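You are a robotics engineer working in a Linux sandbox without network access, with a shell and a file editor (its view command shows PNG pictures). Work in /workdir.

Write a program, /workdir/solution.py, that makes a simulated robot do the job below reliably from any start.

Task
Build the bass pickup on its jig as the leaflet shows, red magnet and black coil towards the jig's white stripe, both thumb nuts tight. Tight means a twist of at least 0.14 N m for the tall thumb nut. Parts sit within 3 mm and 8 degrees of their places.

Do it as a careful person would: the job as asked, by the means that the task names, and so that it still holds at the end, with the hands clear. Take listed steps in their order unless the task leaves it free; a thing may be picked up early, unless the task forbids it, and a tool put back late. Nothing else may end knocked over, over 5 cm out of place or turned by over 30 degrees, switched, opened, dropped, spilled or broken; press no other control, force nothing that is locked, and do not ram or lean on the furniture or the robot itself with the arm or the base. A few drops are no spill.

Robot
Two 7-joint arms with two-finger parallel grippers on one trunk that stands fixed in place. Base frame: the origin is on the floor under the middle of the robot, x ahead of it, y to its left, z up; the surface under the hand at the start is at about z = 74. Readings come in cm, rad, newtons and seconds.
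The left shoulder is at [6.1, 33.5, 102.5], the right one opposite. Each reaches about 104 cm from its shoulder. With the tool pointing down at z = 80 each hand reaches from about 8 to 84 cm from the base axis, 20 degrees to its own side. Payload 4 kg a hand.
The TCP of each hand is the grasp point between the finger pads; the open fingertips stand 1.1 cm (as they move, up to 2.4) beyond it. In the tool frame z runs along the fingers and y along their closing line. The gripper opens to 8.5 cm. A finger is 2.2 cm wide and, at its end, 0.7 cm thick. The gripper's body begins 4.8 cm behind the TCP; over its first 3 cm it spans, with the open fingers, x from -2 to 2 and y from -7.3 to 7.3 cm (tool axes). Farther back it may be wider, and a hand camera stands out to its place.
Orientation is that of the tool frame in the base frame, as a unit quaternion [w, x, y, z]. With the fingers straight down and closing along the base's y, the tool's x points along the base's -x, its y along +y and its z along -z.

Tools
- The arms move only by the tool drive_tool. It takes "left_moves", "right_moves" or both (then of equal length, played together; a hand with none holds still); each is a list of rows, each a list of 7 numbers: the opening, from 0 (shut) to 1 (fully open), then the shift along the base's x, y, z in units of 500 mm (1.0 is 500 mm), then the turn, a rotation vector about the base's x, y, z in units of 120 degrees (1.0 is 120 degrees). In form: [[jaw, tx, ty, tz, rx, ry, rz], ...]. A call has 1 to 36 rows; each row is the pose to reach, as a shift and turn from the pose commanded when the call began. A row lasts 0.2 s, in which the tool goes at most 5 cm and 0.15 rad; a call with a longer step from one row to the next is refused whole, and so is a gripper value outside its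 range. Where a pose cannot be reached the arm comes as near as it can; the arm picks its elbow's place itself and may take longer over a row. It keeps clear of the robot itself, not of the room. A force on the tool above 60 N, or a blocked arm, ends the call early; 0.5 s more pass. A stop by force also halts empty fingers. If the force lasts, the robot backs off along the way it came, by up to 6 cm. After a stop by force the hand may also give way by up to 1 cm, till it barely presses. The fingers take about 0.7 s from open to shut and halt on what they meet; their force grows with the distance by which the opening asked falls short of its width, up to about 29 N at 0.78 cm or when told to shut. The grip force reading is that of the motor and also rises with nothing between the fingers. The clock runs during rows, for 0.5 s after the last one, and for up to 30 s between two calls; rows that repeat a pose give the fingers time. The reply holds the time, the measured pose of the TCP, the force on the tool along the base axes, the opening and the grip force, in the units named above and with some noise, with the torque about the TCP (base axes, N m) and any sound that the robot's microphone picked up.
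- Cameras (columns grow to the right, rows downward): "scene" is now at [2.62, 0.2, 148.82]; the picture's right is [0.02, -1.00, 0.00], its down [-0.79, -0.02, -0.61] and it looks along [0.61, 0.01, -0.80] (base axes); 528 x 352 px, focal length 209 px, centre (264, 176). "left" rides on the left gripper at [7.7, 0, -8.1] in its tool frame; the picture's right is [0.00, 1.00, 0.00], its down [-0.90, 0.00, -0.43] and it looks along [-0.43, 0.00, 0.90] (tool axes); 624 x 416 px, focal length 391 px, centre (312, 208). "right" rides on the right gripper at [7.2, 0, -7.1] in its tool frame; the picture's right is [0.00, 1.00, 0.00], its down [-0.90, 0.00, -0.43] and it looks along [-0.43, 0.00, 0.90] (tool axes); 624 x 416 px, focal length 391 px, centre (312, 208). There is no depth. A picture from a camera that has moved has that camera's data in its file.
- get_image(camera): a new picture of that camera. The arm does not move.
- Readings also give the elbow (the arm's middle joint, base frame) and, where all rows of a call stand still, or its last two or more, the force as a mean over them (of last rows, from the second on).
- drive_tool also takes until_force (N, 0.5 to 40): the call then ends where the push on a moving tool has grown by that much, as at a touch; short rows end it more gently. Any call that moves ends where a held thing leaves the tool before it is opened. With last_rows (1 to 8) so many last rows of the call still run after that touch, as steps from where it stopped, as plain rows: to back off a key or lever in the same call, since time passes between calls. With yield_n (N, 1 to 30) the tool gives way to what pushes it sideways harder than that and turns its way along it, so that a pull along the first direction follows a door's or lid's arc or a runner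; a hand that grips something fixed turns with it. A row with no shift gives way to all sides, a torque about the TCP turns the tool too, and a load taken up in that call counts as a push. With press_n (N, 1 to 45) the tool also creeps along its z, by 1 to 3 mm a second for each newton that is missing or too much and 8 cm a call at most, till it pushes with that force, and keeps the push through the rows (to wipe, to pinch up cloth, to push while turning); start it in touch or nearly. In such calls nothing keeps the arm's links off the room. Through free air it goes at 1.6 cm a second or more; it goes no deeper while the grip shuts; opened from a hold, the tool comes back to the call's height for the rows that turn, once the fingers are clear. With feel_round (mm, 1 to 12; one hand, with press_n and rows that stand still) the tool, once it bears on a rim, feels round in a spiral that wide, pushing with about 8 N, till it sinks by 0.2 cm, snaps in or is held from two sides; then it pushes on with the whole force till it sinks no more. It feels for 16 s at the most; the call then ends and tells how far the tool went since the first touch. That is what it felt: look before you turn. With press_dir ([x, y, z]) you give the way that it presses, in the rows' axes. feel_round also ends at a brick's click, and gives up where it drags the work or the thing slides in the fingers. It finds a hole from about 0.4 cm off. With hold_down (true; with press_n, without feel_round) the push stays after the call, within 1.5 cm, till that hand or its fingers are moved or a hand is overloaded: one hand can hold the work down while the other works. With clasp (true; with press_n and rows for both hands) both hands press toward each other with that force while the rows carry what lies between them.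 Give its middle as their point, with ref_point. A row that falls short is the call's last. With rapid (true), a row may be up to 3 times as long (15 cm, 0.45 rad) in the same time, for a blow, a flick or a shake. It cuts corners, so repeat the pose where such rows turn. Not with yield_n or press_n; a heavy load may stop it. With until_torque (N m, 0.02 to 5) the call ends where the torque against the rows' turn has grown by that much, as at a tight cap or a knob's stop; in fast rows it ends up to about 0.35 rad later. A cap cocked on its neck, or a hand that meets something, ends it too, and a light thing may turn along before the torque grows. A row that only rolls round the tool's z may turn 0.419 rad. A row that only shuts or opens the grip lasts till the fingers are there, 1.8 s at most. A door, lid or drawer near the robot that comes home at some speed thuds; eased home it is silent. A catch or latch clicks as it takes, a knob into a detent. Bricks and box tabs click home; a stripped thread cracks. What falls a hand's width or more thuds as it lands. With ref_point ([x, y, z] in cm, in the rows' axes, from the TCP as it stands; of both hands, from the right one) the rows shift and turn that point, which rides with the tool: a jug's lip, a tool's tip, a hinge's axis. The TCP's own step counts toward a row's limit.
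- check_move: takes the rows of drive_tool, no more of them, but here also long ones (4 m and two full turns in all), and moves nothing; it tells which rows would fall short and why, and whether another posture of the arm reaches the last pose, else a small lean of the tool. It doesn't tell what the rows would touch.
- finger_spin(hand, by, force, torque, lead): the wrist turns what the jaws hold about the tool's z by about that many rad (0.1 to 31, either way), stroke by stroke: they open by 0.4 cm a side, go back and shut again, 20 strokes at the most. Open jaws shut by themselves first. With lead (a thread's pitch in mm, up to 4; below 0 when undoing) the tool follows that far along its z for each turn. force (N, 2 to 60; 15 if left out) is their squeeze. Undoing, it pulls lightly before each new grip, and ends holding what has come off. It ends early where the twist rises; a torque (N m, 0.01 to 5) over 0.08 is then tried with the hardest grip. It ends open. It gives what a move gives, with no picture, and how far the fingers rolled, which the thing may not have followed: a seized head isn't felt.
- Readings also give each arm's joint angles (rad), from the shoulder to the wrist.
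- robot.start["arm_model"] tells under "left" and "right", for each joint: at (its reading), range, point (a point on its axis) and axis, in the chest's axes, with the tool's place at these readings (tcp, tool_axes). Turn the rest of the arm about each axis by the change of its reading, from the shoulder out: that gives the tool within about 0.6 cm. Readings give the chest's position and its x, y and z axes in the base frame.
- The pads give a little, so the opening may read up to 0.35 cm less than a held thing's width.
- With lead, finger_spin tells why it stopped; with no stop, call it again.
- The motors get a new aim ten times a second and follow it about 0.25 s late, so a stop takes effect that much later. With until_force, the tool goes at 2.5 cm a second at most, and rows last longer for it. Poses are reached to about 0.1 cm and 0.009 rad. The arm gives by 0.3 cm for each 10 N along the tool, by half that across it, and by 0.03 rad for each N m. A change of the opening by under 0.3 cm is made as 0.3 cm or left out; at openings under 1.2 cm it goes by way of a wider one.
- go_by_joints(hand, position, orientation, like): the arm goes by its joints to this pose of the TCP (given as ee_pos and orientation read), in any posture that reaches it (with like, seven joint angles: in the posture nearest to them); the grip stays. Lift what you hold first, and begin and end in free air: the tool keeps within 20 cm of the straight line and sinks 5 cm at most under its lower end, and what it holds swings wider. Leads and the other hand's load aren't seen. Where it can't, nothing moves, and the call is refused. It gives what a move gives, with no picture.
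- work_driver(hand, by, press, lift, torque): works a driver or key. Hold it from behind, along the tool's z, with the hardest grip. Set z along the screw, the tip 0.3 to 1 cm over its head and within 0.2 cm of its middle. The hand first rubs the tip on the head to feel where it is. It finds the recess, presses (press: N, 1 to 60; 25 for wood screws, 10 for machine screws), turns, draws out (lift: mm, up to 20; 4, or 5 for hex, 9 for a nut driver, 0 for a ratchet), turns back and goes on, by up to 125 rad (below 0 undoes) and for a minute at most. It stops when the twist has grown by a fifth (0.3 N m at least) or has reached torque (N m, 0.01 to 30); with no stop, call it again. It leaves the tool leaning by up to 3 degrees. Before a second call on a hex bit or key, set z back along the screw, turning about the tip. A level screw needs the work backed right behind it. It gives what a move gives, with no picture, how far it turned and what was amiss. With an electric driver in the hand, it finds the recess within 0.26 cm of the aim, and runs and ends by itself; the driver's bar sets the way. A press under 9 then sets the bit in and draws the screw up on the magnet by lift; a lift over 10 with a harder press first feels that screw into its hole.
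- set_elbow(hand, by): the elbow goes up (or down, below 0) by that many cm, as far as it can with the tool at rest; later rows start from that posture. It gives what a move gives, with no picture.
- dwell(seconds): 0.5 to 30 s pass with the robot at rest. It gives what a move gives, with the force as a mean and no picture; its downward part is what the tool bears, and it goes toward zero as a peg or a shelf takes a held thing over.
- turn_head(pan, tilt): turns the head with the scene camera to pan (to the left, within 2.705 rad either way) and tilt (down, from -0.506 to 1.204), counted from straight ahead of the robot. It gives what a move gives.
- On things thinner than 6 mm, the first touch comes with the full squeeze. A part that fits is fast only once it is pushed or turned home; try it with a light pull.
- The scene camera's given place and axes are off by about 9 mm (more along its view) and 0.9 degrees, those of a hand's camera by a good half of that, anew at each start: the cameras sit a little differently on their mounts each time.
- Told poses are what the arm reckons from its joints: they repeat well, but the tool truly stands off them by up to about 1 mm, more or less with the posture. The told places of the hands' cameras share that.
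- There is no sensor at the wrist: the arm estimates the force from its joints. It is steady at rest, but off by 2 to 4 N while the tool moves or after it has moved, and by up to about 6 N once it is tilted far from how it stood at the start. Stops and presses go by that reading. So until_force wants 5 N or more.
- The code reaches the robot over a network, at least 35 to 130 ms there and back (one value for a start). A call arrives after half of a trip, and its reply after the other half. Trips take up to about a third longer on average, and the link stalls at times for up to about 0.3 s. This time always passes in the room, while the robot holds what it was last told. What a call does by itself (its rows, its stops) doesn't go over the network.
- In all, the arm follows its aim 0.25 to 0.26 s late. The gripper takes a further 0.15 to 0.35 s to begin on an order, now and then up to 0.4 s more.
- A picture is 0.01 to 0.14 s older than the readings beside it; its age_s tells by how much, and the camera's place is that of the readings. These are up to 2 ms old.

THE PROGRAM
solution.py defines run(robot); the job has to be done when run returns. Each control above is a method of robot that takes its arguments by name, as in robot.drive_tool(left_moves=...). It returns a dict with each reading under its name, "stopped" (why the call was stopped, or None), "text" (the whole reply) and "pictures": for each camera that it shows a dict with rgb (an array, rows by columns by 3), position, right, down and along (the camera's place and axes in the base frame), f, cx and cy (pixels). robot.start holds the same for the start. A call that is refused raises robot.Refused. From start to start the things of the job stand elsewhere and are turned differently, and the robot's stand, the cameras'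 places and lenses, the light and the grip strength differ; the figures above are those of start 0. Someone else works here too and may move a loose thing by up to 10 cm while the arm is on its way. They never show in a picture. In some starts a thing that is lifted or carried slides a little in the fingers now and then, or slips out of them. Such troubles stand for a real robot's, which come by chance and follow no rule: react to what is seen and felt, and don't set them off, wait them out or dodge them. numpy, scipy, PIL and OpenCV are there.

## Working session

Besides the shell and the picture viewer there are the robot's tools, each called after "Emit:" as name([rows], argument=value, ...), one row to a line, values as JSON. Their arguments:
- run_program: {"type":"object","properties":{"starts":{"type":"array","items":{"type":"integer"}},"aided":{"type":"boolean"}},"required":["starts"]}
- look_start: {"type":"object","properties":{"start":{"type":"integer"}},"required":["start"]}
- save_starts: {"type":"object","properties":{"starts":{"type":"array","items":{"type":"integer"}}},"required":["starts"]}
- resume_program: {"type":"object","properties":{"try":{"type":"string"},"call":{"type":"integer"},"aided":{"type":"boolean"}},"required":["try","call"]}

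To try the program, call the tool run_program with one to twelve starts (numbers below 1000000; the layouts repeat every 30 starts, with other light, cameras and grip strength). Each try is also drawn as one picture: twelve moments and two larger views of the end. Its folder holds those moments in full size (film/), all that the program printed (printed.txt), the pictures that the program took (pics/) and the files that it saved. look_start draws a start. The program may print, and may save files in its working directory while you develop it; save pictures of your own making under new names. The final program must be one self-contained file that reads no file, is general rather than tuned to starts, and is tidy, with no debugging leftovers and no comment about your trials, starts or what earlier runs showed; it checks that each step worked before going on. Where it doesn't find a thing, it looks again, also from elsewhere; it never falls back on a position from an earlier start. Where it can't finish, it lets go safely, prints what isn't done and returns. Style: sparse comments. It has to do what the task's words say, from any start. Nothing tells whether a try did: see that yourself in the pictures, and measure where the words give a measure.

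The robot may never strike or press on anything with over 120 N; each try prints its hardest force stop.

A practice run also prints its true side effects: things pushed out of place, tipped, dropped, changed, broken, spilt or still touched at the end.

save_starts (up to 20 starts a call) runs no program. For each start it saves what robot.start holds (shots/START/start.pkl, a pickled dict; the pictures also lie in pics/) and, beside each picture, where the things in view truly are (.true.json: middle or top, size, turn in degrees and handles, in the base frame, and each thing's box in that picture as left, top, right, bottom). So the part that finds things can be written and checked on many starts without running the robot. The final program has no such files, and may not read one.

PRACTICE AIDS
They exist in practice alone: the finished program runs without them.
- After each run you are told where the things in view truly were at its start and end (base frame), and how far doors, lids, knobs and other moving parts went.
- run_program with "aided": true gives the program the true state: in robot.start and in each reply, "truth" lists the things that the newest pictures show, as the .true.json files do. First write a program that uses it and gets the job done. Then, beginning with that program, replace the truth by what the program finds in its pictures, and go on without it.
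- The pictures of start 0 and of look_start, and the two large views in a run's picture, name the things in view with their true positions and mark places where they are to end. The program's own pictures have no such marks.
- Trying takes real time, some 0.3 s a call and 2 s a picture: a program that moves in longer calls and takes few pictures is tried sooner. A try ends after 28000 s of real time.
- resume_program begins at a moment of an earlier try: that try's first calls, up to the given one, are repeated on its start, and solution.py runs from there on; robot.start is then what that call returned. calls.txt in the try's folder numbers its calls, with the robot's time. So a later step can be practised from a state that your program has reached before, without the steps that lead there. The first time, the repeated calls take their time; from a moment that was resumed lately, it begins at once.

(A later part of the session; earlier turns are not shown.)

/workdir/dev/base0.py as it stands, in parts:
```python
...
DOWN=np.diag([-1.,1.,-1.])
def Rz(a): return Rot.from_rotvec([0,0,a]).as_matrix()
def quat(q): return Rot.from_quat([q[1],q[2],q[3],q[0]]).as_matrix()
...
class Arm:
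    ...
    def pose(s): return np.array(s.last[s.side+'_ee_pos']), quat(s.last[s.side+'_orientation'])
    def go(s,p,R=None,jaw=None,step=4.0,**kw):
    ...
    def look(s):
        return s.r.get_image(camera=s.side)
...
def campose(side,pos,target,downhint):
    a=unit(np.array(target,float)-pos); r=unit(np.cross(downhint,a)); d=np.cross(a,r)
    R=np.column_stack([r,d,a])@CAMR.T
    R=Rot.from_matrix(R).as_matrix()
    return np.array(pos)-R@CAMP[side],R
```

View /tmp/l0.png

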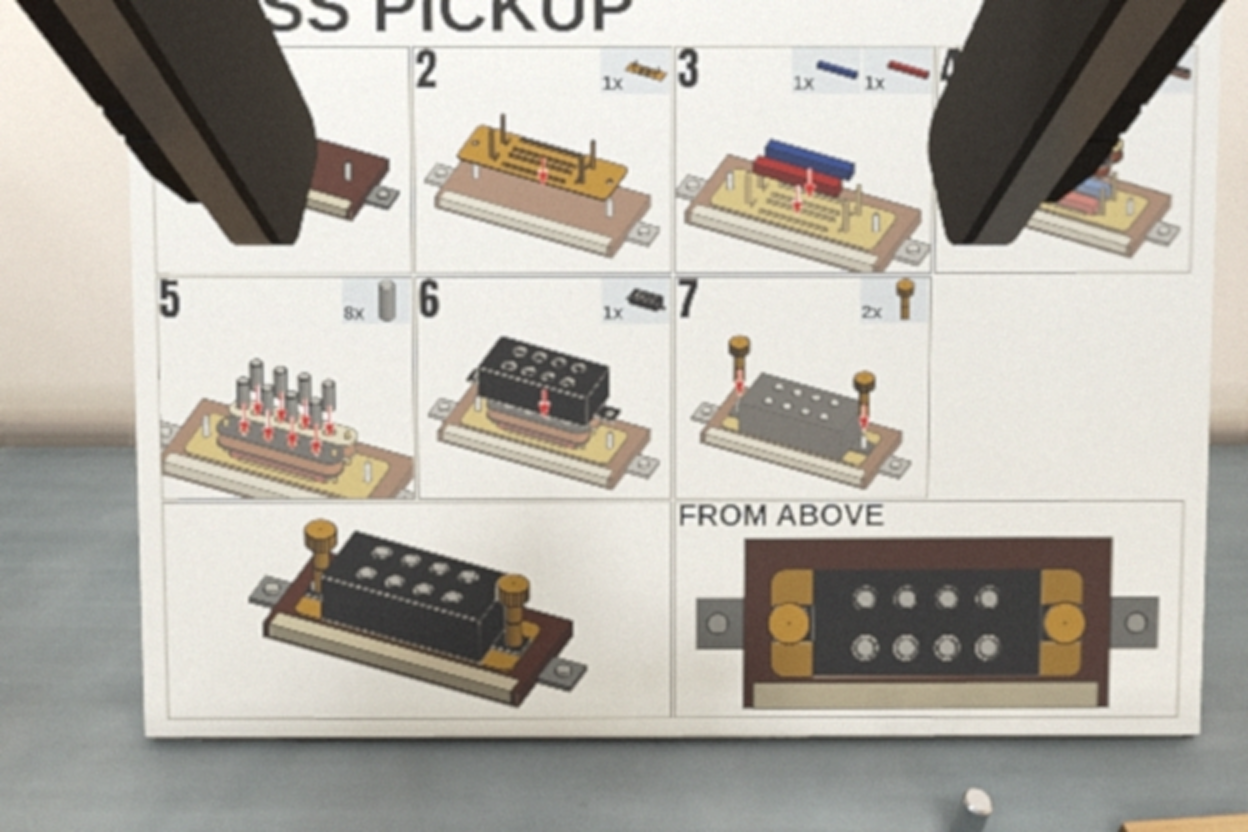

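View /tmp/l1.png

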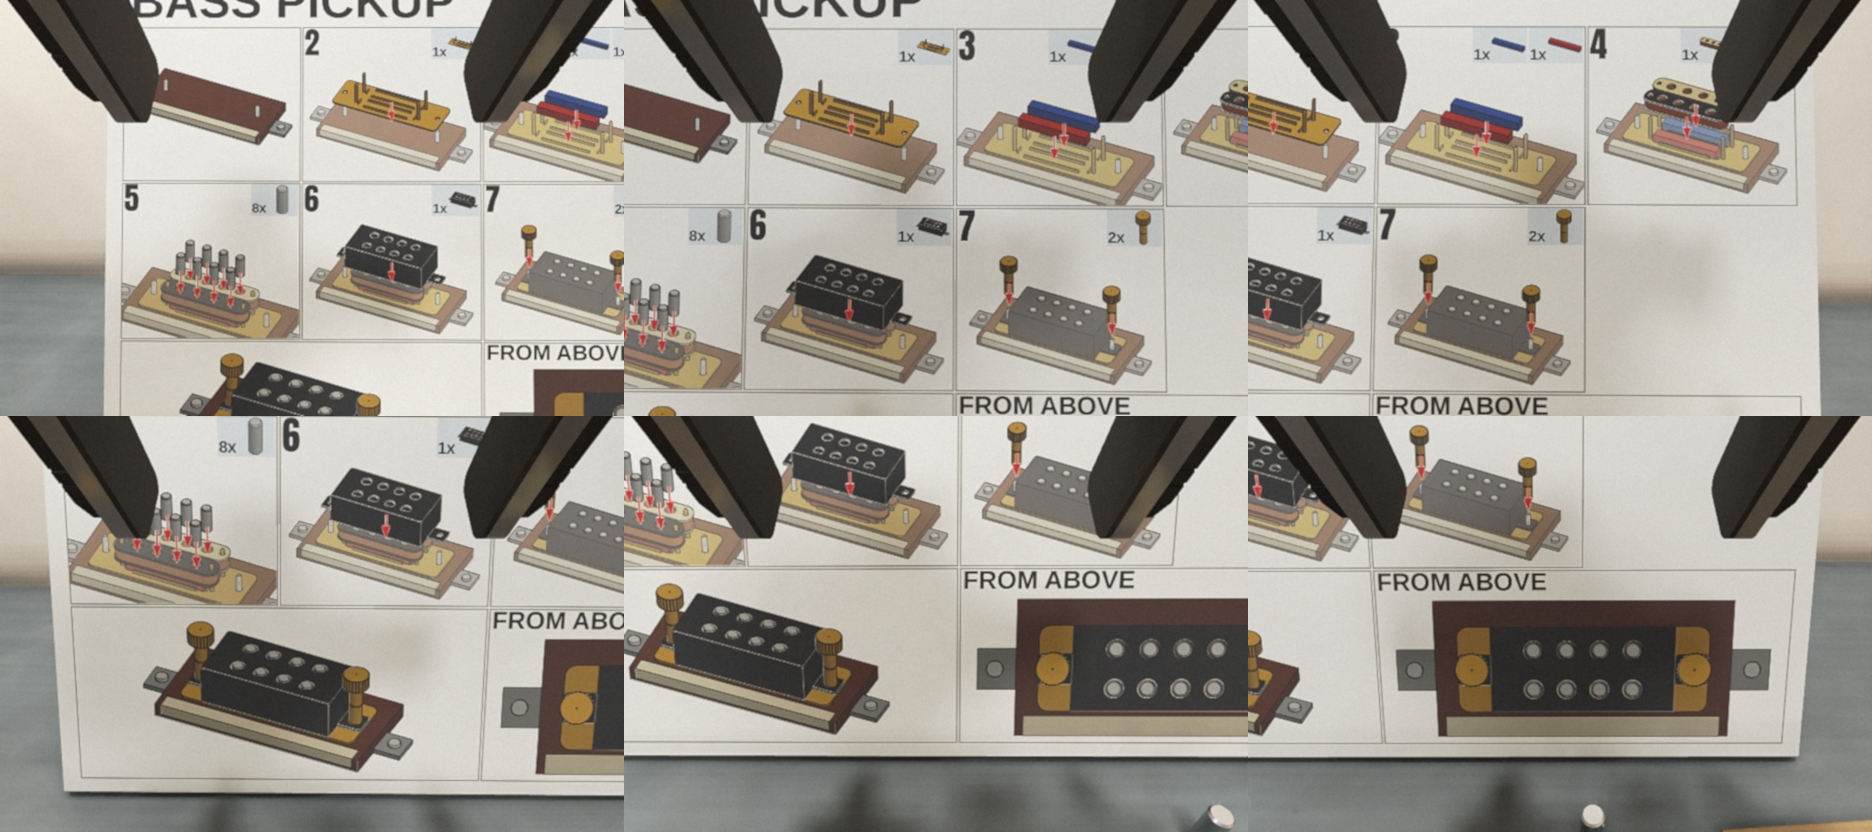

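```bash
cd /workdir; cat dev/base0.py > solution.py; cat >> solution.py <<'E'
def run(robot):
    L=Arm(robot,'left'); Rr=Arm(robot,'right')
    out=[]
    def views(A,name,c,dist=15,yaws=(0,),tilts=(0,25,50)):
        for yaw in yaws:
          for t in tilts:
            t=np.radians(t); d=Rz(np.radians(yaw))@np.array([np.sin(t),0,-np.cos(t)])
            p,R=campose(A.side,np.array(c)-d*dist,c,Rz(np.radians(yaw))@np.array([1,0,0.3]))
            if p[2]<80.5: p=p-d*(80.5-p[2])/-d[2]
            r=A.go(p,R); r2=A.look(); r2['name']=name; r2['read']=r; out.append(r2)
            print(name,p.round(1),r[A.side+'_ee_pos'],r['stopped'])
        A.go(np.array(A.pose()[0])+[0,0,8])
    Rr.go([45,-45,100])
    views(L,'plate',[67.1,9.8,76],17,(0,-50))
    views(L,'cover',[42.6,13.4,76.2],17,(0,-50))
    views(L,'red',[63.6,22.2,74.5],14,(0,),(0,45))
    L.go([45,30,100],DOWN)
    views(Rr,'jig',[55.5,-11,75.5],19,(0,50))
    views(Rr,'cream',[69.1,-18.1,74.7],14,(0,60))
    views(Rr,'black',[70.1,-38.0,75.5],14,(0,))
    views(Rr,'nut',[47.2,-5.9,74.8],13,(0,70))
    views(Rr,'pole',[48.8,-22,75.2],13,(0,))
    views(Rr,'board',[58,-36,75.2],20,(0,))
    pickle.dump(out,open('parts.pkl','wb'))
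E
```

```text
(no output)
```

Emit:
run_program(starts=[1], aided=true)

```text
start 1: the program ran to its end; ended at 94 s after 93 calls; force stops 0; side effects: none; picture: runs/006_start1/film.png
truly, at the start (base frame, cm): brass base plate middle [67.1, 9.8, 76.4], turned 114.0 degrees; red bar magnet middle [63.6, 22.2, 74.5], turned -25.0 degrees; black coil middle [70.1, -38.0, 75.5], turned 84.0 degrees; pole piece middle [48.8, -22.0, 75.2], turned 113.0 degrees; pole piece middle [45.1, -17.5, 75.2], turned -12.0 degrees; pole piece middle [55.8, -51.0, 75.2], turned -52.0 degrees; pole piece middle [75.4, -43.5, 75.2], turned -112.0 degrees; blue bar magnet middle [68.8, -2.7, 74.5], turned -2.0 degrees; cream coil middle [69.1, -18.1, 74.7], turned 90.0 degrees; pole piece middle [38.6, -0.3, 75.2], turned 113.0 degrees; pole piece middle [65.1, -13.4, 75.2], turned 121.0 degrees; pole piece middle [62.5, -31.3, 76.0], turned -87.0 degrees; pole piece middle [73.5, -21.2, 75.2], turned 165.0 degrees; pickup cover middle [42.6, 13.4, 76.2], turned -140.0 degrees; tall thumb nut middle [39.2, -14.0, 74.8], turned -59.0 degrees; tall thumb nut middle [47.2, -5.9, 74.8], turned 73.0 degrees
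truly, at the end (base frame, cm): brass base plate middle [67.1, 9.8, 76.4], turned 114.0 degrees; red bar magnet middle [63.6, 22.2, 74.5], turned -25.0 degrees; black coil middle [70.1, -38.0, 75.5], turned 84.0 degrees; pole piece middle [55.8, -51.0, 75.2], turned -52.0 degrees; pole piece middle [75.4, -43.5, 75.2], turned -112.0 degrees; blue bar magnet middle [68.8, -2.7, 74.5], turned -2.0 degrees; cream coil middle [72.1, -13.4, 74.7], turned 92.0 degrees; pole piece middle [65.1, -13.4, 75.2], turned 121.0 degrees; pole piece middle [62.5, -31.3, 76.0], turned -87.0 degrees; pole piece middle [73.5, -21.2, 75.2], turned 165.0 degrees; pickup cover middle [42.6, 13.4, 76.2], turned -140.0 degrees; tall thumb nut middle [39.2, -14.0, 74.8], turned -59.0 degrees; tall thumb nut middle [47.2, -5.9, 74.8], turned 73.0 degrees; pole piece board middle [62.7, -36.0, 74.8], turned -86.0 degrees; burnt valve middle [56.6, 30.5, 79.1], turned -90.0 degrees; new valve middle [55.4, 44.7, 83.6], turned -90.0 degrees
truly, parts that move: valve amplifier tone knob turns from 0 (shut) to 300 (open) degrees: 0 at the start, 0 to 0 on the way, 0 at the end
plate [70.5  9.8 82.4] [64.31, 9.95, 87.88] None
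plate [67.5  9.8 83.2] [67.47, 9.74, 83.28] None
plate [64.4  9.8 82.7] [64.43, 9.81, 82.76] None
plate [69.3  7.2 82.4] [67.74, 8.1, 82.42] None
plate [67.4  9.5 83.2] [67.47, 8.91, 82.76] None
plate [65.4 11.8 82.7] [65.44, 11.89, 82.79] None
cover [46.  13.4 82.6] [46.06, 13.41, 82.62] None
cover [43.  13.4 83.4] [42.99, 13.41, 83.41] None
cover [39.9 13.4 82.9] [40.04, 13.48, 82.9] None
cover [44.8 10.8 82.6] [44.74, 10.71, 82.56] None
cover [42.9 13.1 83.4] [42.89, 13.09, 83.48] None
cover [40.9 15.4 82.9] [40.85, 15.4, 82.93] None
red [67.  22.2 80.5] [65.76, 21.86, 81.03] None
red [62.5 22.2 80.5] [62.42, 22.25, 80.5] None
jig [ 58.9 -11.   85. ] [58.32, -12.19, 85.49] None
jig [ 54.6 -11.   85.5] [54.68, -11.07, 85.58] None
jig [ 50.4 -11.   84.2] [50.42, -11.01, 84.18] None
jig [57.7 -8.4 85. ] [57.66, -8.38, 84.97] None
jig [ 54.9 -11.7  85.5] [55.01, -11.7, 85.6] None
jig [ 52.2 -14.9  84.2] [52.22, -14.81, 84.24] None
cream [ 72.5 -18.1  80.5] [68.29, -17.41, 82.95] None
cream [ 70.2 -18.1  80.5] [70.22, -18.09, 80.53] None
cream [ 67.5 -18.1  80.5] [67.49, -18.1, 80.44] None
cream [ 70.8 -15.1  80.5] [70.09, -15.76, 80.45] None
cream [ 69.6 -17.2  80.5] [69.68, -17.1, 80.51] None
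cream [ 68.3 -19.5  80.5] [68.33, -19.4, 80.59] None
black [ 73.5 -38.   80.5] [71.95, -32.74, 82.69] None
black [ 71.3 -38.   81. ] [71.28, -38.03, 80.93] None
black [ 68.9 -38.   81. ] [68.93, -37.97, 81.07] None
nut [50.6 -5.9 80.5] [50.57, -5.77, 80.42] None
nut [48.3 -5.9 80.5] [48.41, -5.99, 80.56] None
nut [45.7 -5.9 80.5] [45.82, -5.89, 80.48] None
nut [48.4 -2.7 80.5] [48.26, -2.61, 80.53] None
nut [47.6 -4.8 80.5] [47.6, -4.83, 80.54] None
nut [46.7 -7.3 80.5] [46.68, -7.29, 80.54] None
pole [ 52.2 -22.   80.5] [52.19, -21.93, 80.45] None
pole [ 50.1 -22.   80.5] [50.12, -22.01, 80.49] None
pole [ 47.8 -22.   80.5] [47.87, -21.97, 80.53] None
board [ 61.4 -36.   85.7] [61.41, -35.97, 85.67] None
board [ 56.7 -36.   86.2] [56.68, -36.04, 86.14] None
board [ 52.2 -36.   84.6] [52.06, -36.07, 84.63] None
```

```bash
cd /workdir; cat > dev/mont.py <<'E'
import cv2,numpy as np
def mont(ims,fn,cols=3,scale=1):
    ims=list(ims)
    while len(ims)%cols: ims.append(ims[0]*0)
    m=np.vstack([np.hstack(ims[i:i+cols]) for i in range(0,len(ims),cols)])
    if scale!=1: m=cv2.resize(m,None,fx=scale,fy=scale,interpolation=cv2.INTER_CUBIC if scale>1 else cv2.INTER_AREA)
    cv2.imwrite(fn,np.ascontiguousarray(m[:,:,::-1]))
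E
python3 -c "
import pickle,sys
sys.path.insert(0,'dev')
from mont import *
o=pickle.load(open('runs/006_start1/parts.pkl','rb'))
g=lambda *n:[list(r['pictures'].values())[0]['rgb'] for r in o if r['name'] in n]
mont(g('plate','cover'),'/tmp/a.png')
mont(g('jig','cream'),'/tmp/b.png')
mont(g('black','nut','pole','board'),'/tmp/c.png')
"
```

```text
(no output)
```

View /tmp/a.png

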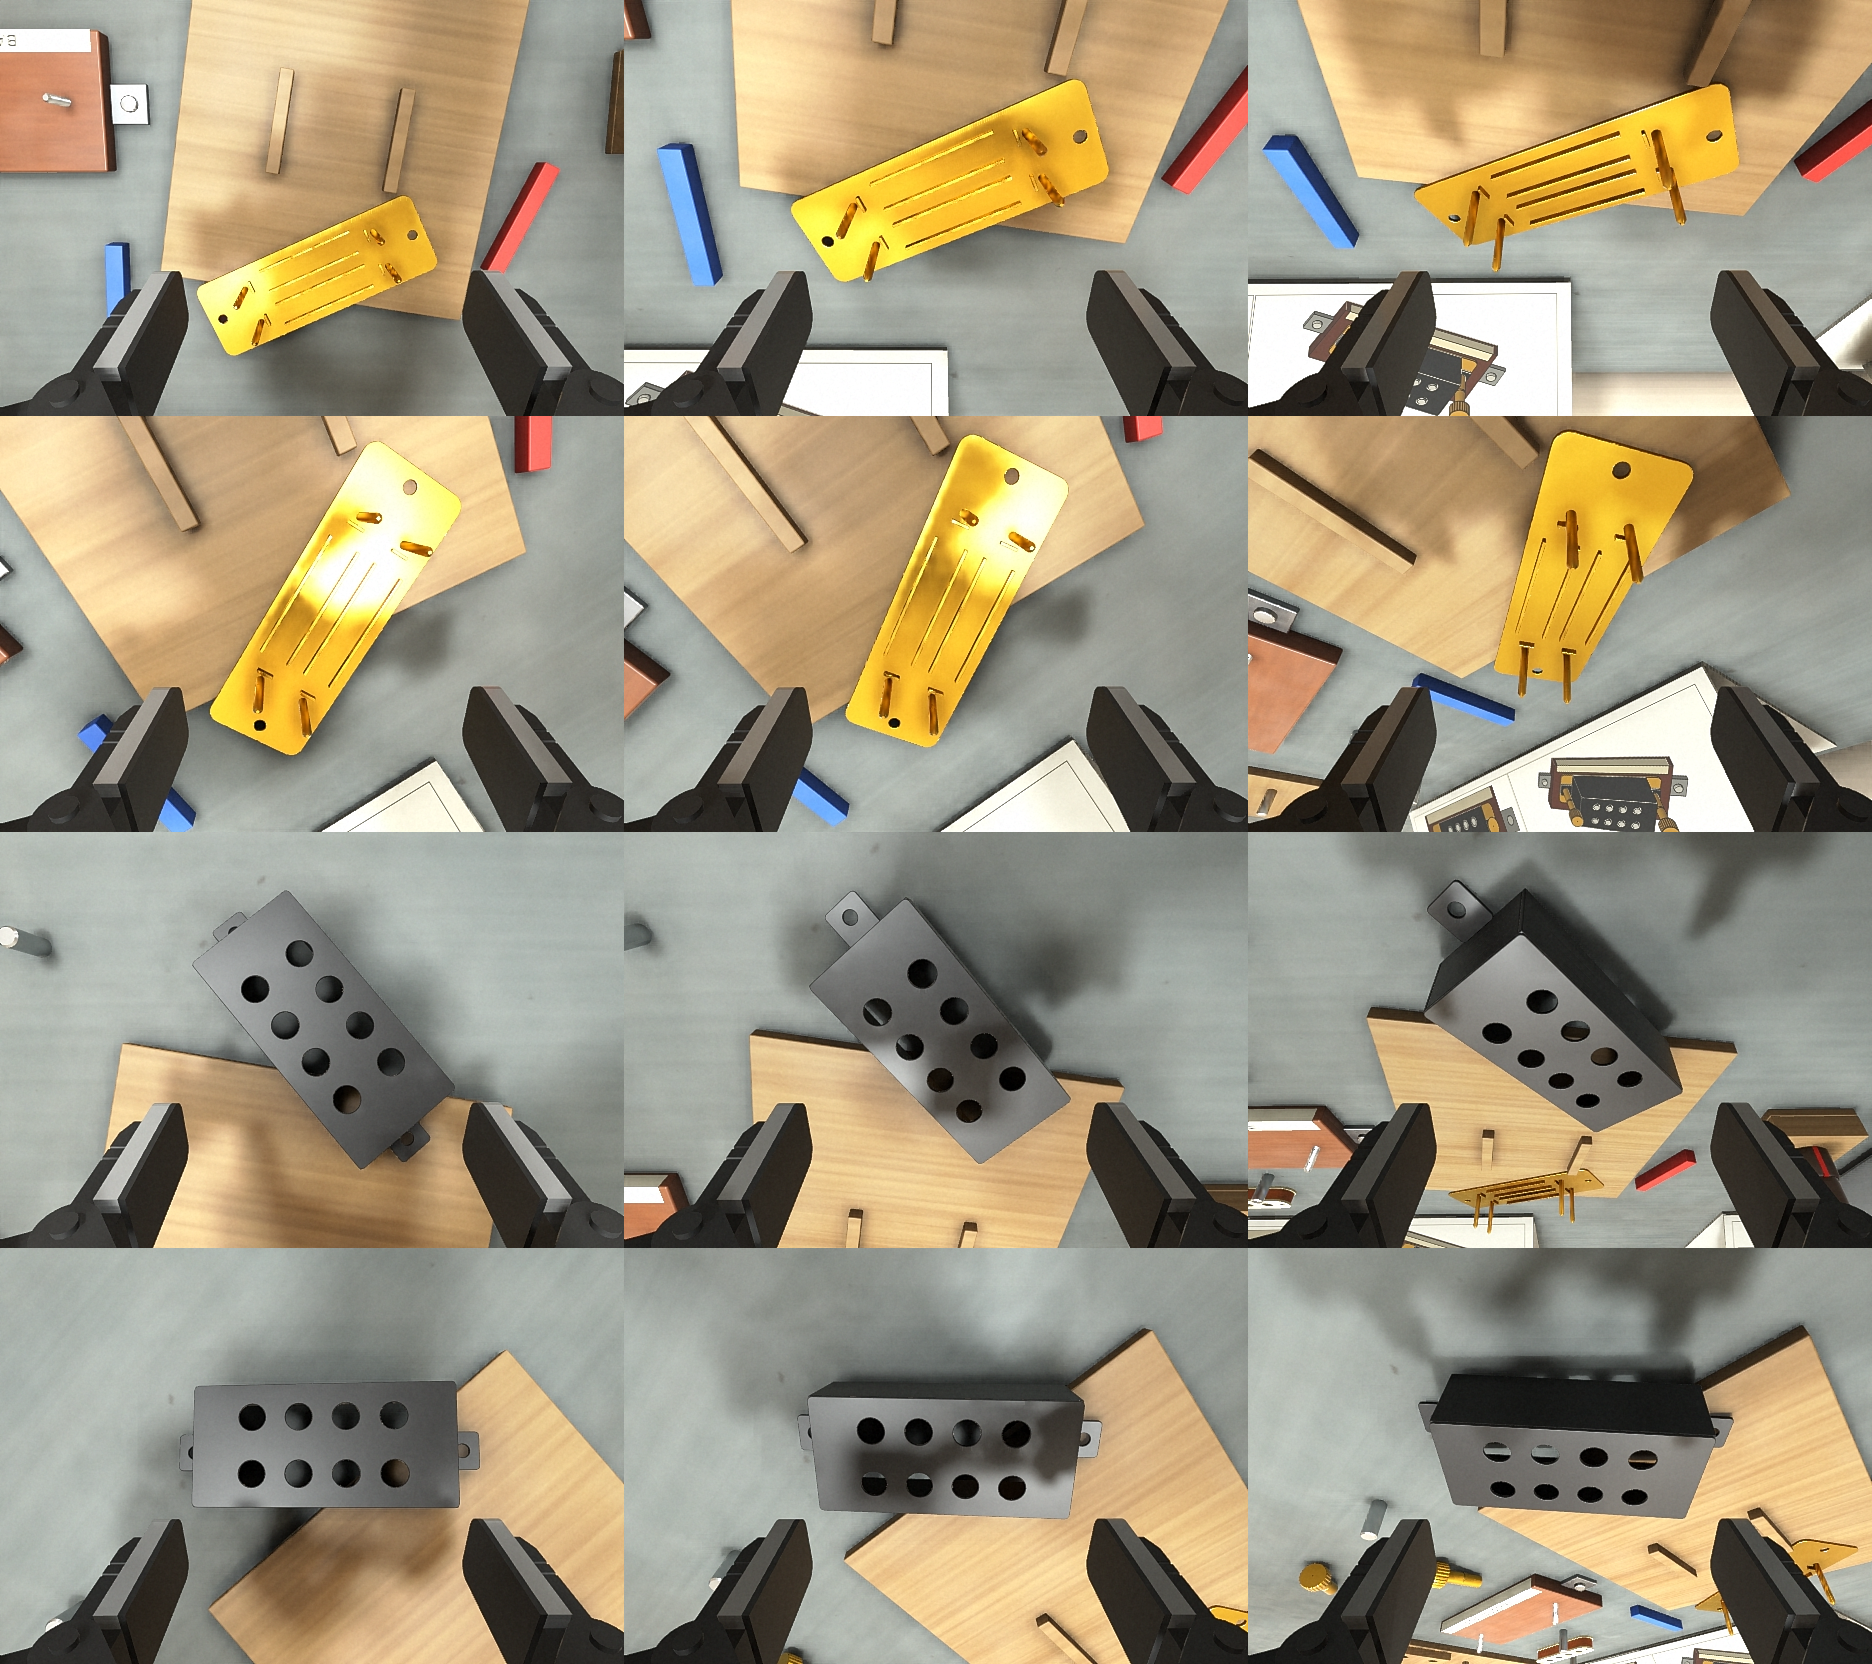

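View /tmp/b.png

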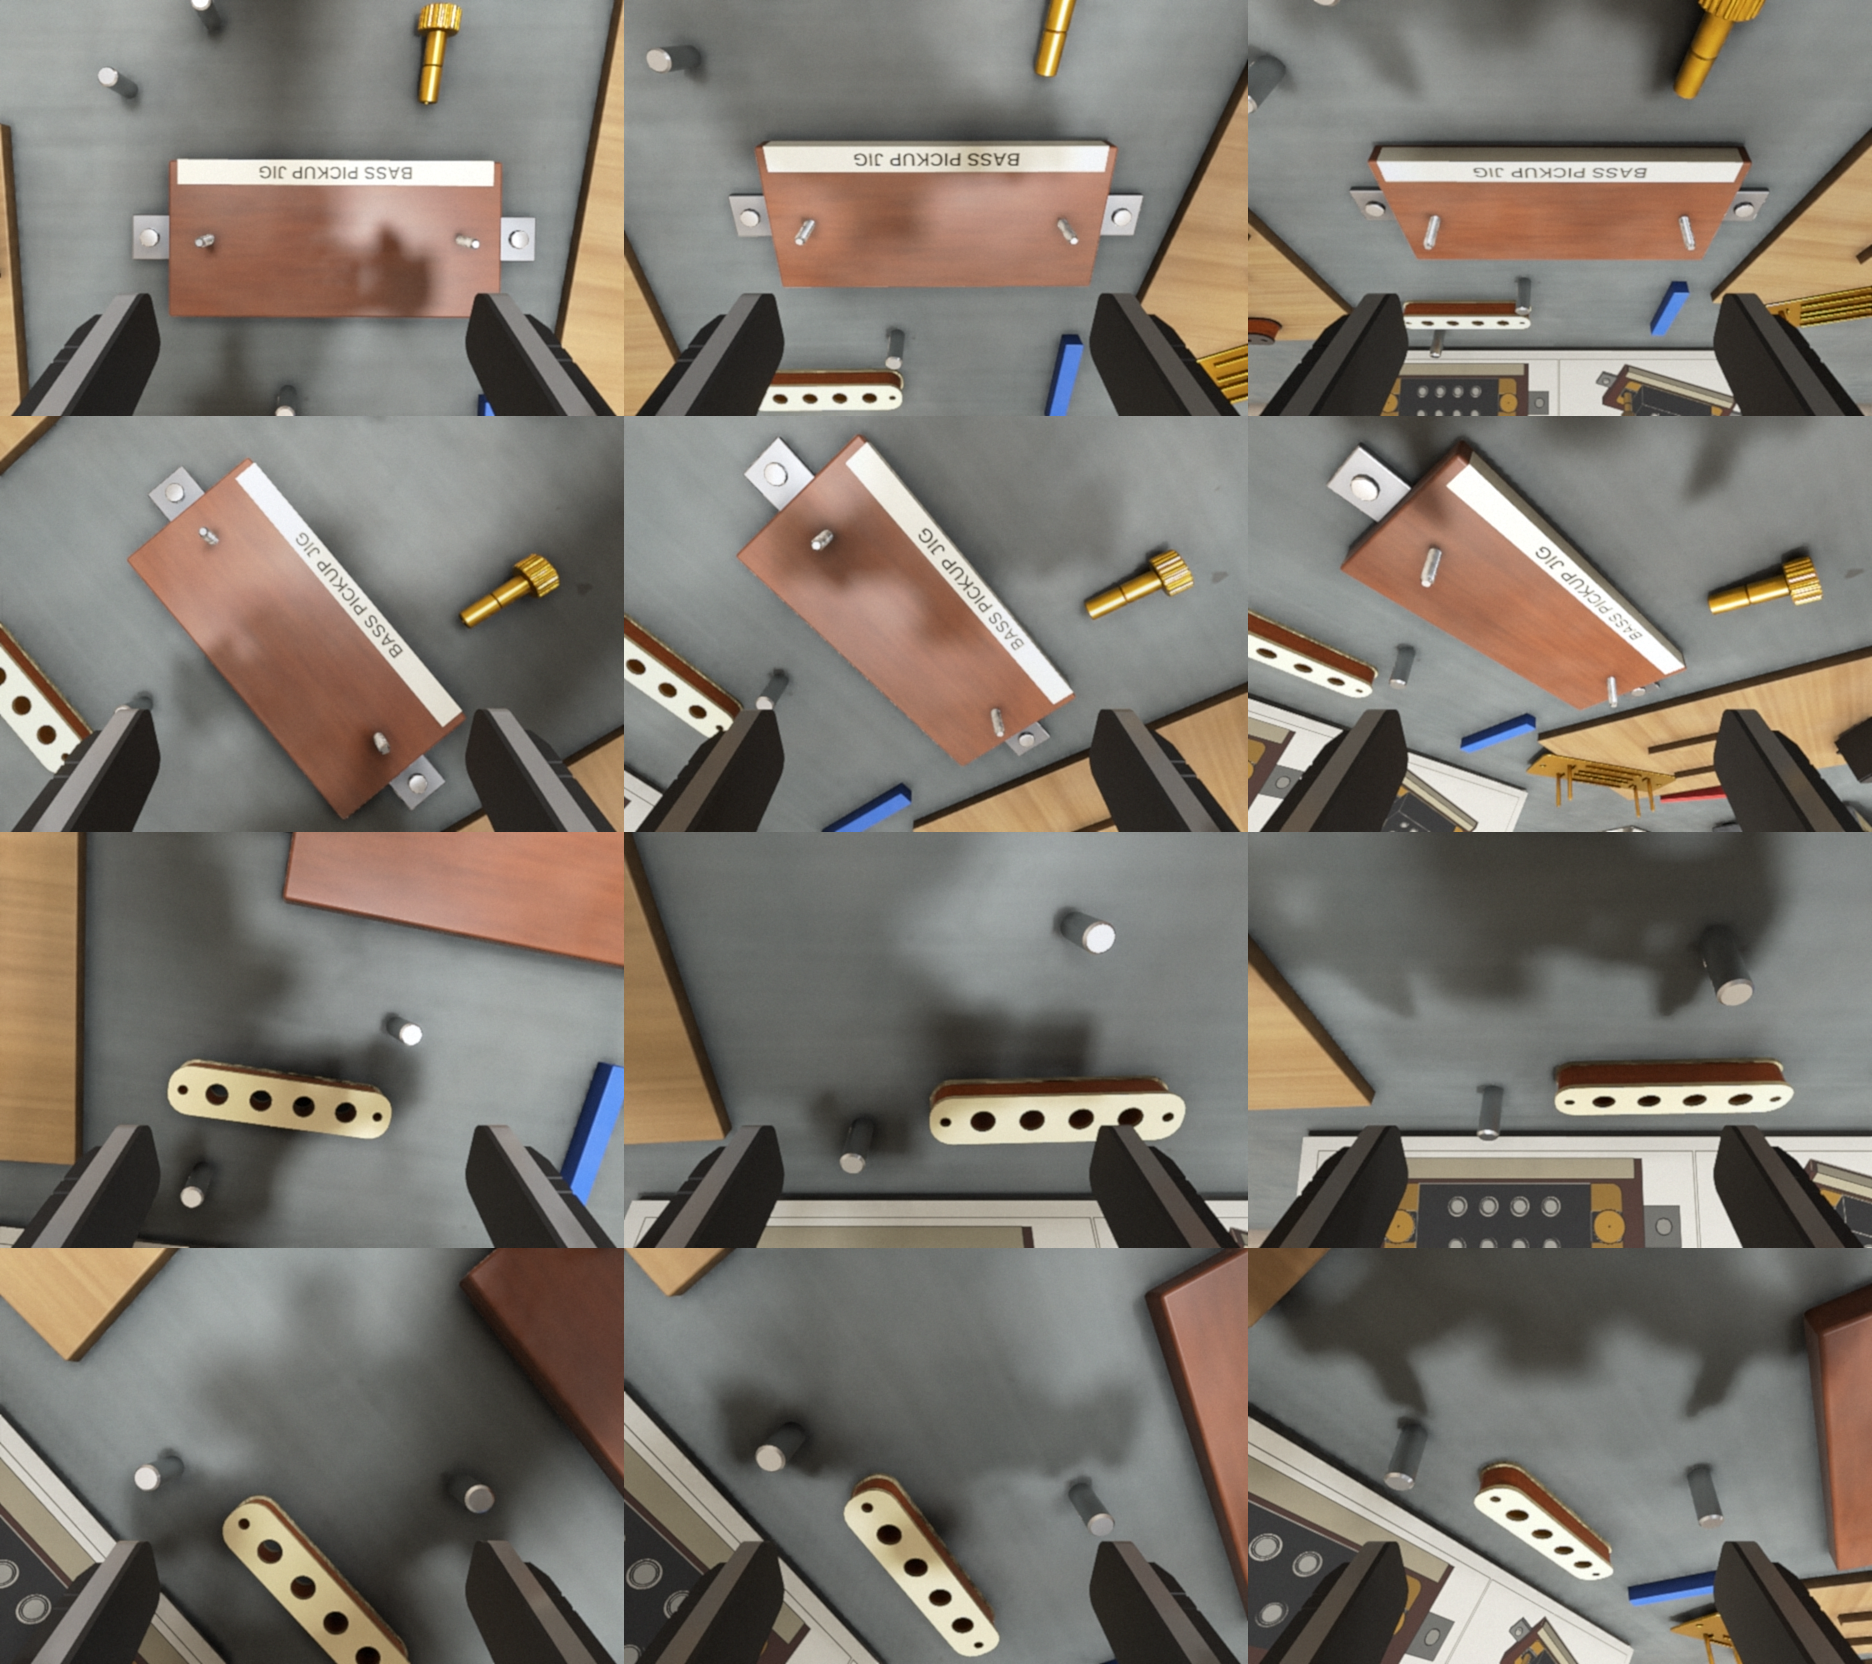

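View /tmp/c.png

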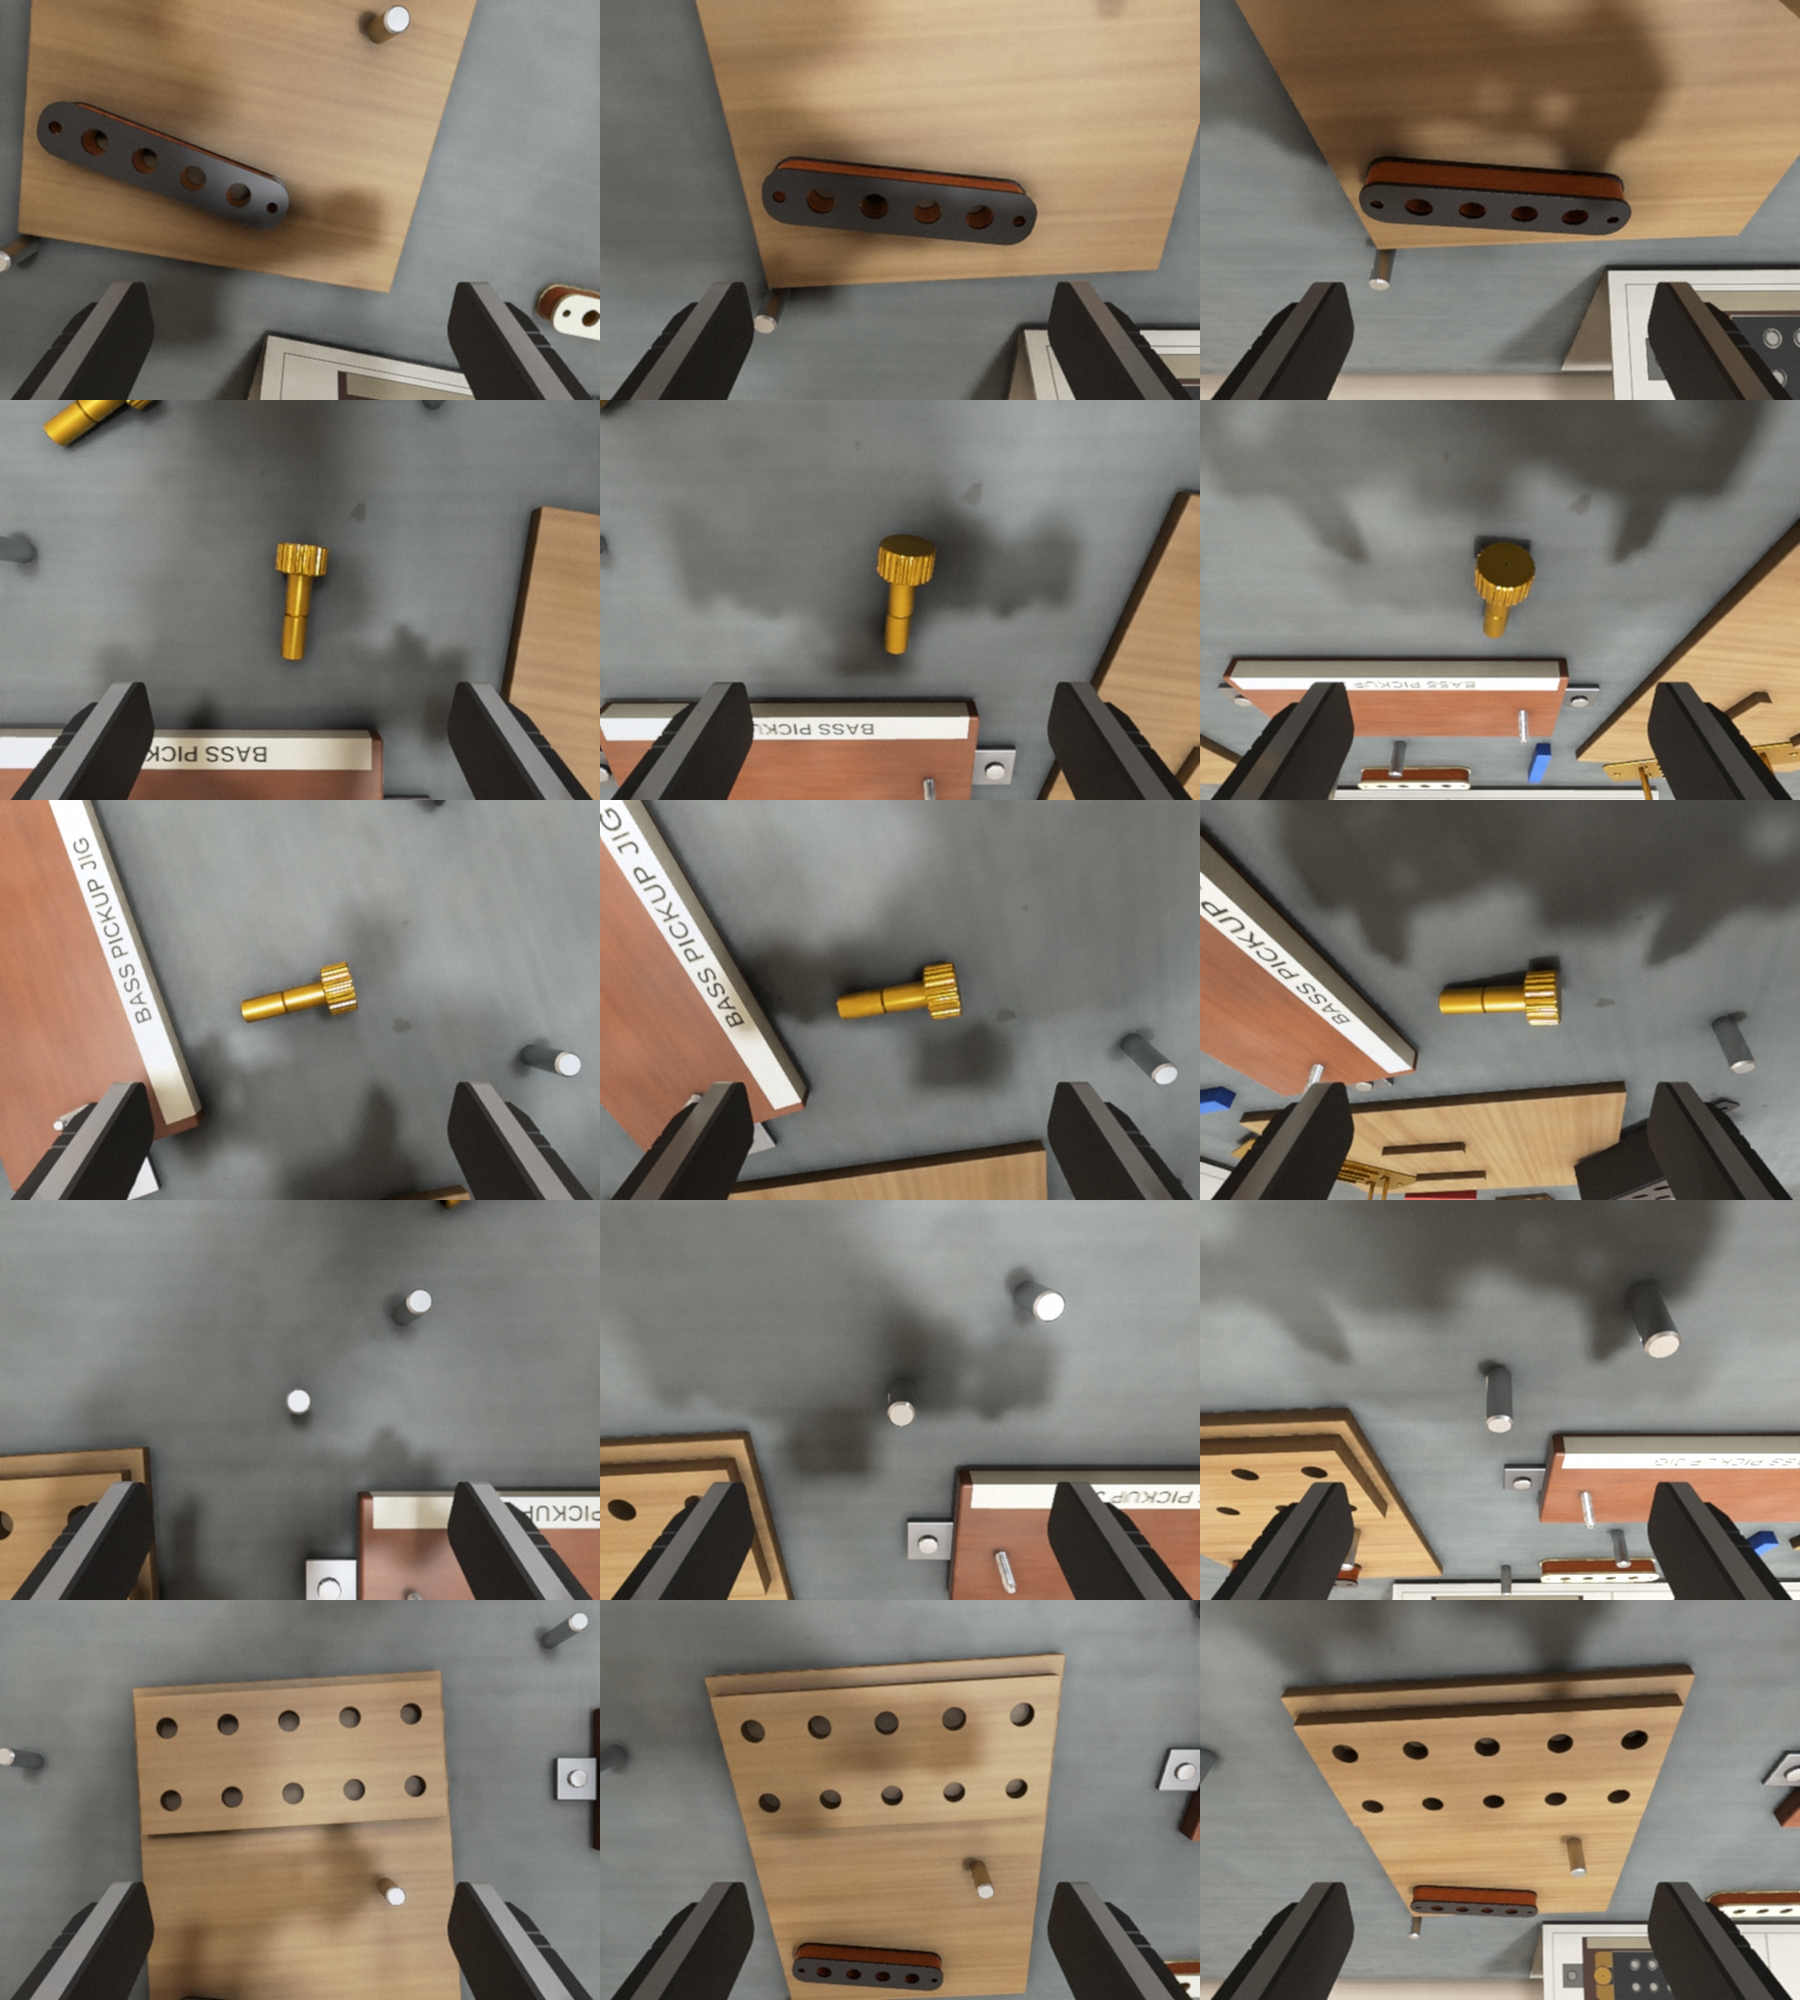

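```bash
cd /workdir; ls -la --time-style=full-iso runs/006_start1 | head; head -8 runs/006_start1/calls.txt | cut -c1-200; ls -la --time-style=full-iso runs/006_start1/pics | sed -n '4,12p;$p'; python3 -c "
import pickle,numpy as np,sys,cv2
sys.path.insert(0,'dev')
from base0 import *
for s in range(0,30,2):
    d=pickle.load(open(f'shots/{s}/start.pkl','rb'))
    o=[]
    for h in ('left','right'):
        p=d['pictures'][h]; R=quat(d[h+'_orientation']); 
        o+=[p['f'],(R.T@(p['position']-d[h+'_ee_pos'])).round(2),(R.T@p['along']).round(3)]
    print(s,*o,d['pictures']['scene']['f'],d['left_ee_pos'],d['right_ee_pos'])
o=pickle.load(open('runs/006_start1/parts.pkl','rb'))
g=lambda n,i:[list(r['pictures'].values())[0]['rgb'] for r in o if r['name']==n][i]
from mont import mont
z=lambda im,x,y:cv2.resize(im[y-45:y+45,x-60:x+60],None,fx=4,fy=4,interpolation=cv2.INTER_CUBIC)
mont([z(g('plate',2),225,225),z(g('plate',5),350,120),z(g('plate',0),70,105),z(g('jig',5),185,150),z(g('pole',2),480,125),z(g('cover',2),225,80),z(g('cream',2),365,255),z(g('nut',5),310,210),z(g('nut',0),312,240)],'/tmp/a.png')
print(o[0]['truth'][0], o[0]['taken'])
"
```

```text
total 33032
drwxr-xr-x 4 agent agent     4096 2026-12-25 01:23:20.258470835 +0000 .
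drwxr-xr-x 6 agent agent     4096 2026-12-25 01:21:36.534475493 +0000 ..
-rw-r--r-- 1 agent agent     1896 1970-01-01 00:00:00.000000000 +0000 calls.txt
drwxr-xr-x 2 agent agent     4096 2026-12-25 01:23:20.246470836 +0000 film
-rw-r--r-- 1 agent agent  1569384 1970-01-01 00:00:00.000000000 +0000 film.png
-rw-r--r-- 1 agent agent 32219166 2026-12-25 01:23:13.046471159 +0000 parts.pkl
drwxr-xr-x 2 agent agent     4096 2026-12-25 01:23:12.141475436 +0000 pics
-rw-r--r-- 1 agent agent     2084 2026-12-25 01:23:12.154471199 +0000 printed.txt
-rw-r--r-- 1 agent agent     2614 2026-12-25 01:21:36.543265908 +0000 solution.py
1 1.3 s drive_tool
2 4.8 s drive_tool
3 4.9 s get_image
4 6.3 s drive_tool
5 6.4 s get_image
6 7.8 s drive_tool
7 7.8 s get_image
8 10.7 s drive_tool
-rw-r--r-- 1 agent agent    190 1970-01-01 00:00:00.000000000 +0000 000_left.json
-rw-r--r-- 1 agent agent 387167 1970-01-01 00:00:00.000000000 +0000 000_left.png
-rw-r--r-- 1 agent agent    193 1970-01-01 00:00:00.000000000 +0000 000_right.json
-rw-r--r-- 1 agent agent 330767 1970-01-01 00:00:00.000000000 +0000 000_right.png
-rw-r--r-- 1 agent agent    195 1970-01-01 00:00:00.000000000 +0000 000_scene.json
-rw-r--r-- 1 agent agent 269317 1970-01-01 00:00:00.000000000 +0000 000_scene.png
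-rw-r--r-- 1 agent agent    193 1970-01-01 00:00:00.000000000 +0000 003_left.json
-rw-r--r-- 1 agent agent 365241 1970-01-01 00:00:00.000000000 +0000 003_left.png
-rw-r--r-- 1 agent agent    189 1970-01-01 00:00:00.000000000 +0000 006_left.json
-rw-r--r-- 1 agent agent 334070 1970-01-01 00:00:00.000000000 +0000 108_right.png
0 390.9 [ 7.64  0.16 -8.05] [-0.431  0.001  0.902] 390.9 [ 7.22  0.08 -6.98] [-0.43   0.001  0.903] 208.7 [53.18, 11.3, 101.04] [49.14, -38.95, 104.56]
2 390.9 [ 7.61 -0.14 -8.06] [-0.432  0.     0.902] 390.9 [ 7.59 -0.07 -8.02] [-0.431  0.001  0.902] 203.1 [53.44, 9.85, 101.84] [48.12, -25.28, 100.09]
4 390.9 [ 7.6   0.15 -8.05] [-0.431  0.001  0.902] 390.9 [ 7.67  0.11 -8.03] [-0.431  0.     0.902] 268.4 [37.36, 4.87, 103.89] [47.31, -26.73, 100.92]
6 390.9 [ 7.57 -0.1  -8.08] [-0.431 -0.001  0.902] 390.9 [ 7.6  -0.03 -8.01] [-0.432 -0.001  0.902] 224.2 [53.91, 6.62, 109.24] [49.0, -37.37, 106.98]
8 390.9 [ 7.73  0.11 -8.07] [-0.43  -0.002  0.903] 390.9 [ 7.72  0.04 -8.09] [-0.43  -0.     0.903] 246.0 [37.37, 3.64, 105.31] [41.55, -35.11, 108.92]
10 390.9 [ 7.57 -0.07 -8.07] [-0.43  -0.003  0.903] 390.9 [ 7.58  0.   -8.04] [-0.429 -0.003  0.903] 242.1 [37.64, 1.25, 102.82] [42.34, -34.12, 108.54]
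12 390.9 [ 7.61  0.11 -8.06] [-0.431  0.001  0.903] 390.9 [ 7.71  0.11 -7.98] [-0.431 -0.001  0.902] 205.2 [37.44, 3.74, 101.75] [50.44, -37.2, 100.21]
14 390.9 [ 7.79 -0.01 -8.1 ] [-0.429 -0.     0.903] 390.9 [ 7.76 -0.04 -8.06] [-0.43   0.001  0.903] 205.1 [37.6, 1.7, 99.83] [50.62, -36.85, 104.89]
16 390.9 [ 7.58  0.1  -8.07] [-0.43   0.     0.903] 390.9 [ 7.65  0.06 -8.03] [-0.43  -0.     0.903] 270.1 [37.3, 4.58, 103.22] [50.36, -37.29, 101.67]
18 390.9 [ 7.8   0.12 -8.04] [-0.43  -0.     0.903] 390.9 [ 7.79  0.02 -8.01] [-0.43   0.001  0.903] 235.0 [53.8, 7.89, 101.65] [47.46, -40.94, 101.33]
20 390.9 [ 7.58  0.03 -8.06] [-0.431  0.001  0.902] 390.9 [ 7.7   0.04 -8.02] [-0.431  0.002  0.902] 270.6 [45.37, 7.43, 104.29] [45.61, -29.63, 104.92]
22 390.9 [ 7.7   0.16 -8.07] [-0.43  -0.001  0.903] 390.9 [ 7.7   0.07 -8.04] [-0.429 -0.001  0.903] 226.6 [37.64, 0.45, 100.32] [45.44, -39.49, 103.88]
24 390.9 [ 7.6   0.04 -8.06] [-0.429 -0.     0.903] 390.9 [ 7.64  0.04 -8.08] [-0.428 -0.     0.904] 229.6 [52.57, 13.8, 100.46] [45.7, -29.43, 105.73]
26 390.9 [ 7.67 -0.16 -8.05] [-0.43  -0.001  0.903] 390.9 [ 7.65 -0.1  -8.01] [-0.43  -0.002  0.903] 240.6 [44.17, 12.8, 108.67] [45.36, -29.89, 108.33]
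28 390.9 [ 7.8   0.04 -8.09] [-0.429  0.     0.903] 390.9 [ 7.74 -0.06 -8.02] [-0.43   0.001  0.903] 224.6 [37.59, -0.01, 100.83] [50.56, -55.8, 102.73]
{'name': 'brass base plate', 'centre': [67.1, 9.8, 76.4], 'size': [14.4, 5.0, 3.2], 'yaw': 114.0, 'tilt': 0, 'foot_top_z': [74.8, 78.0]} 
```

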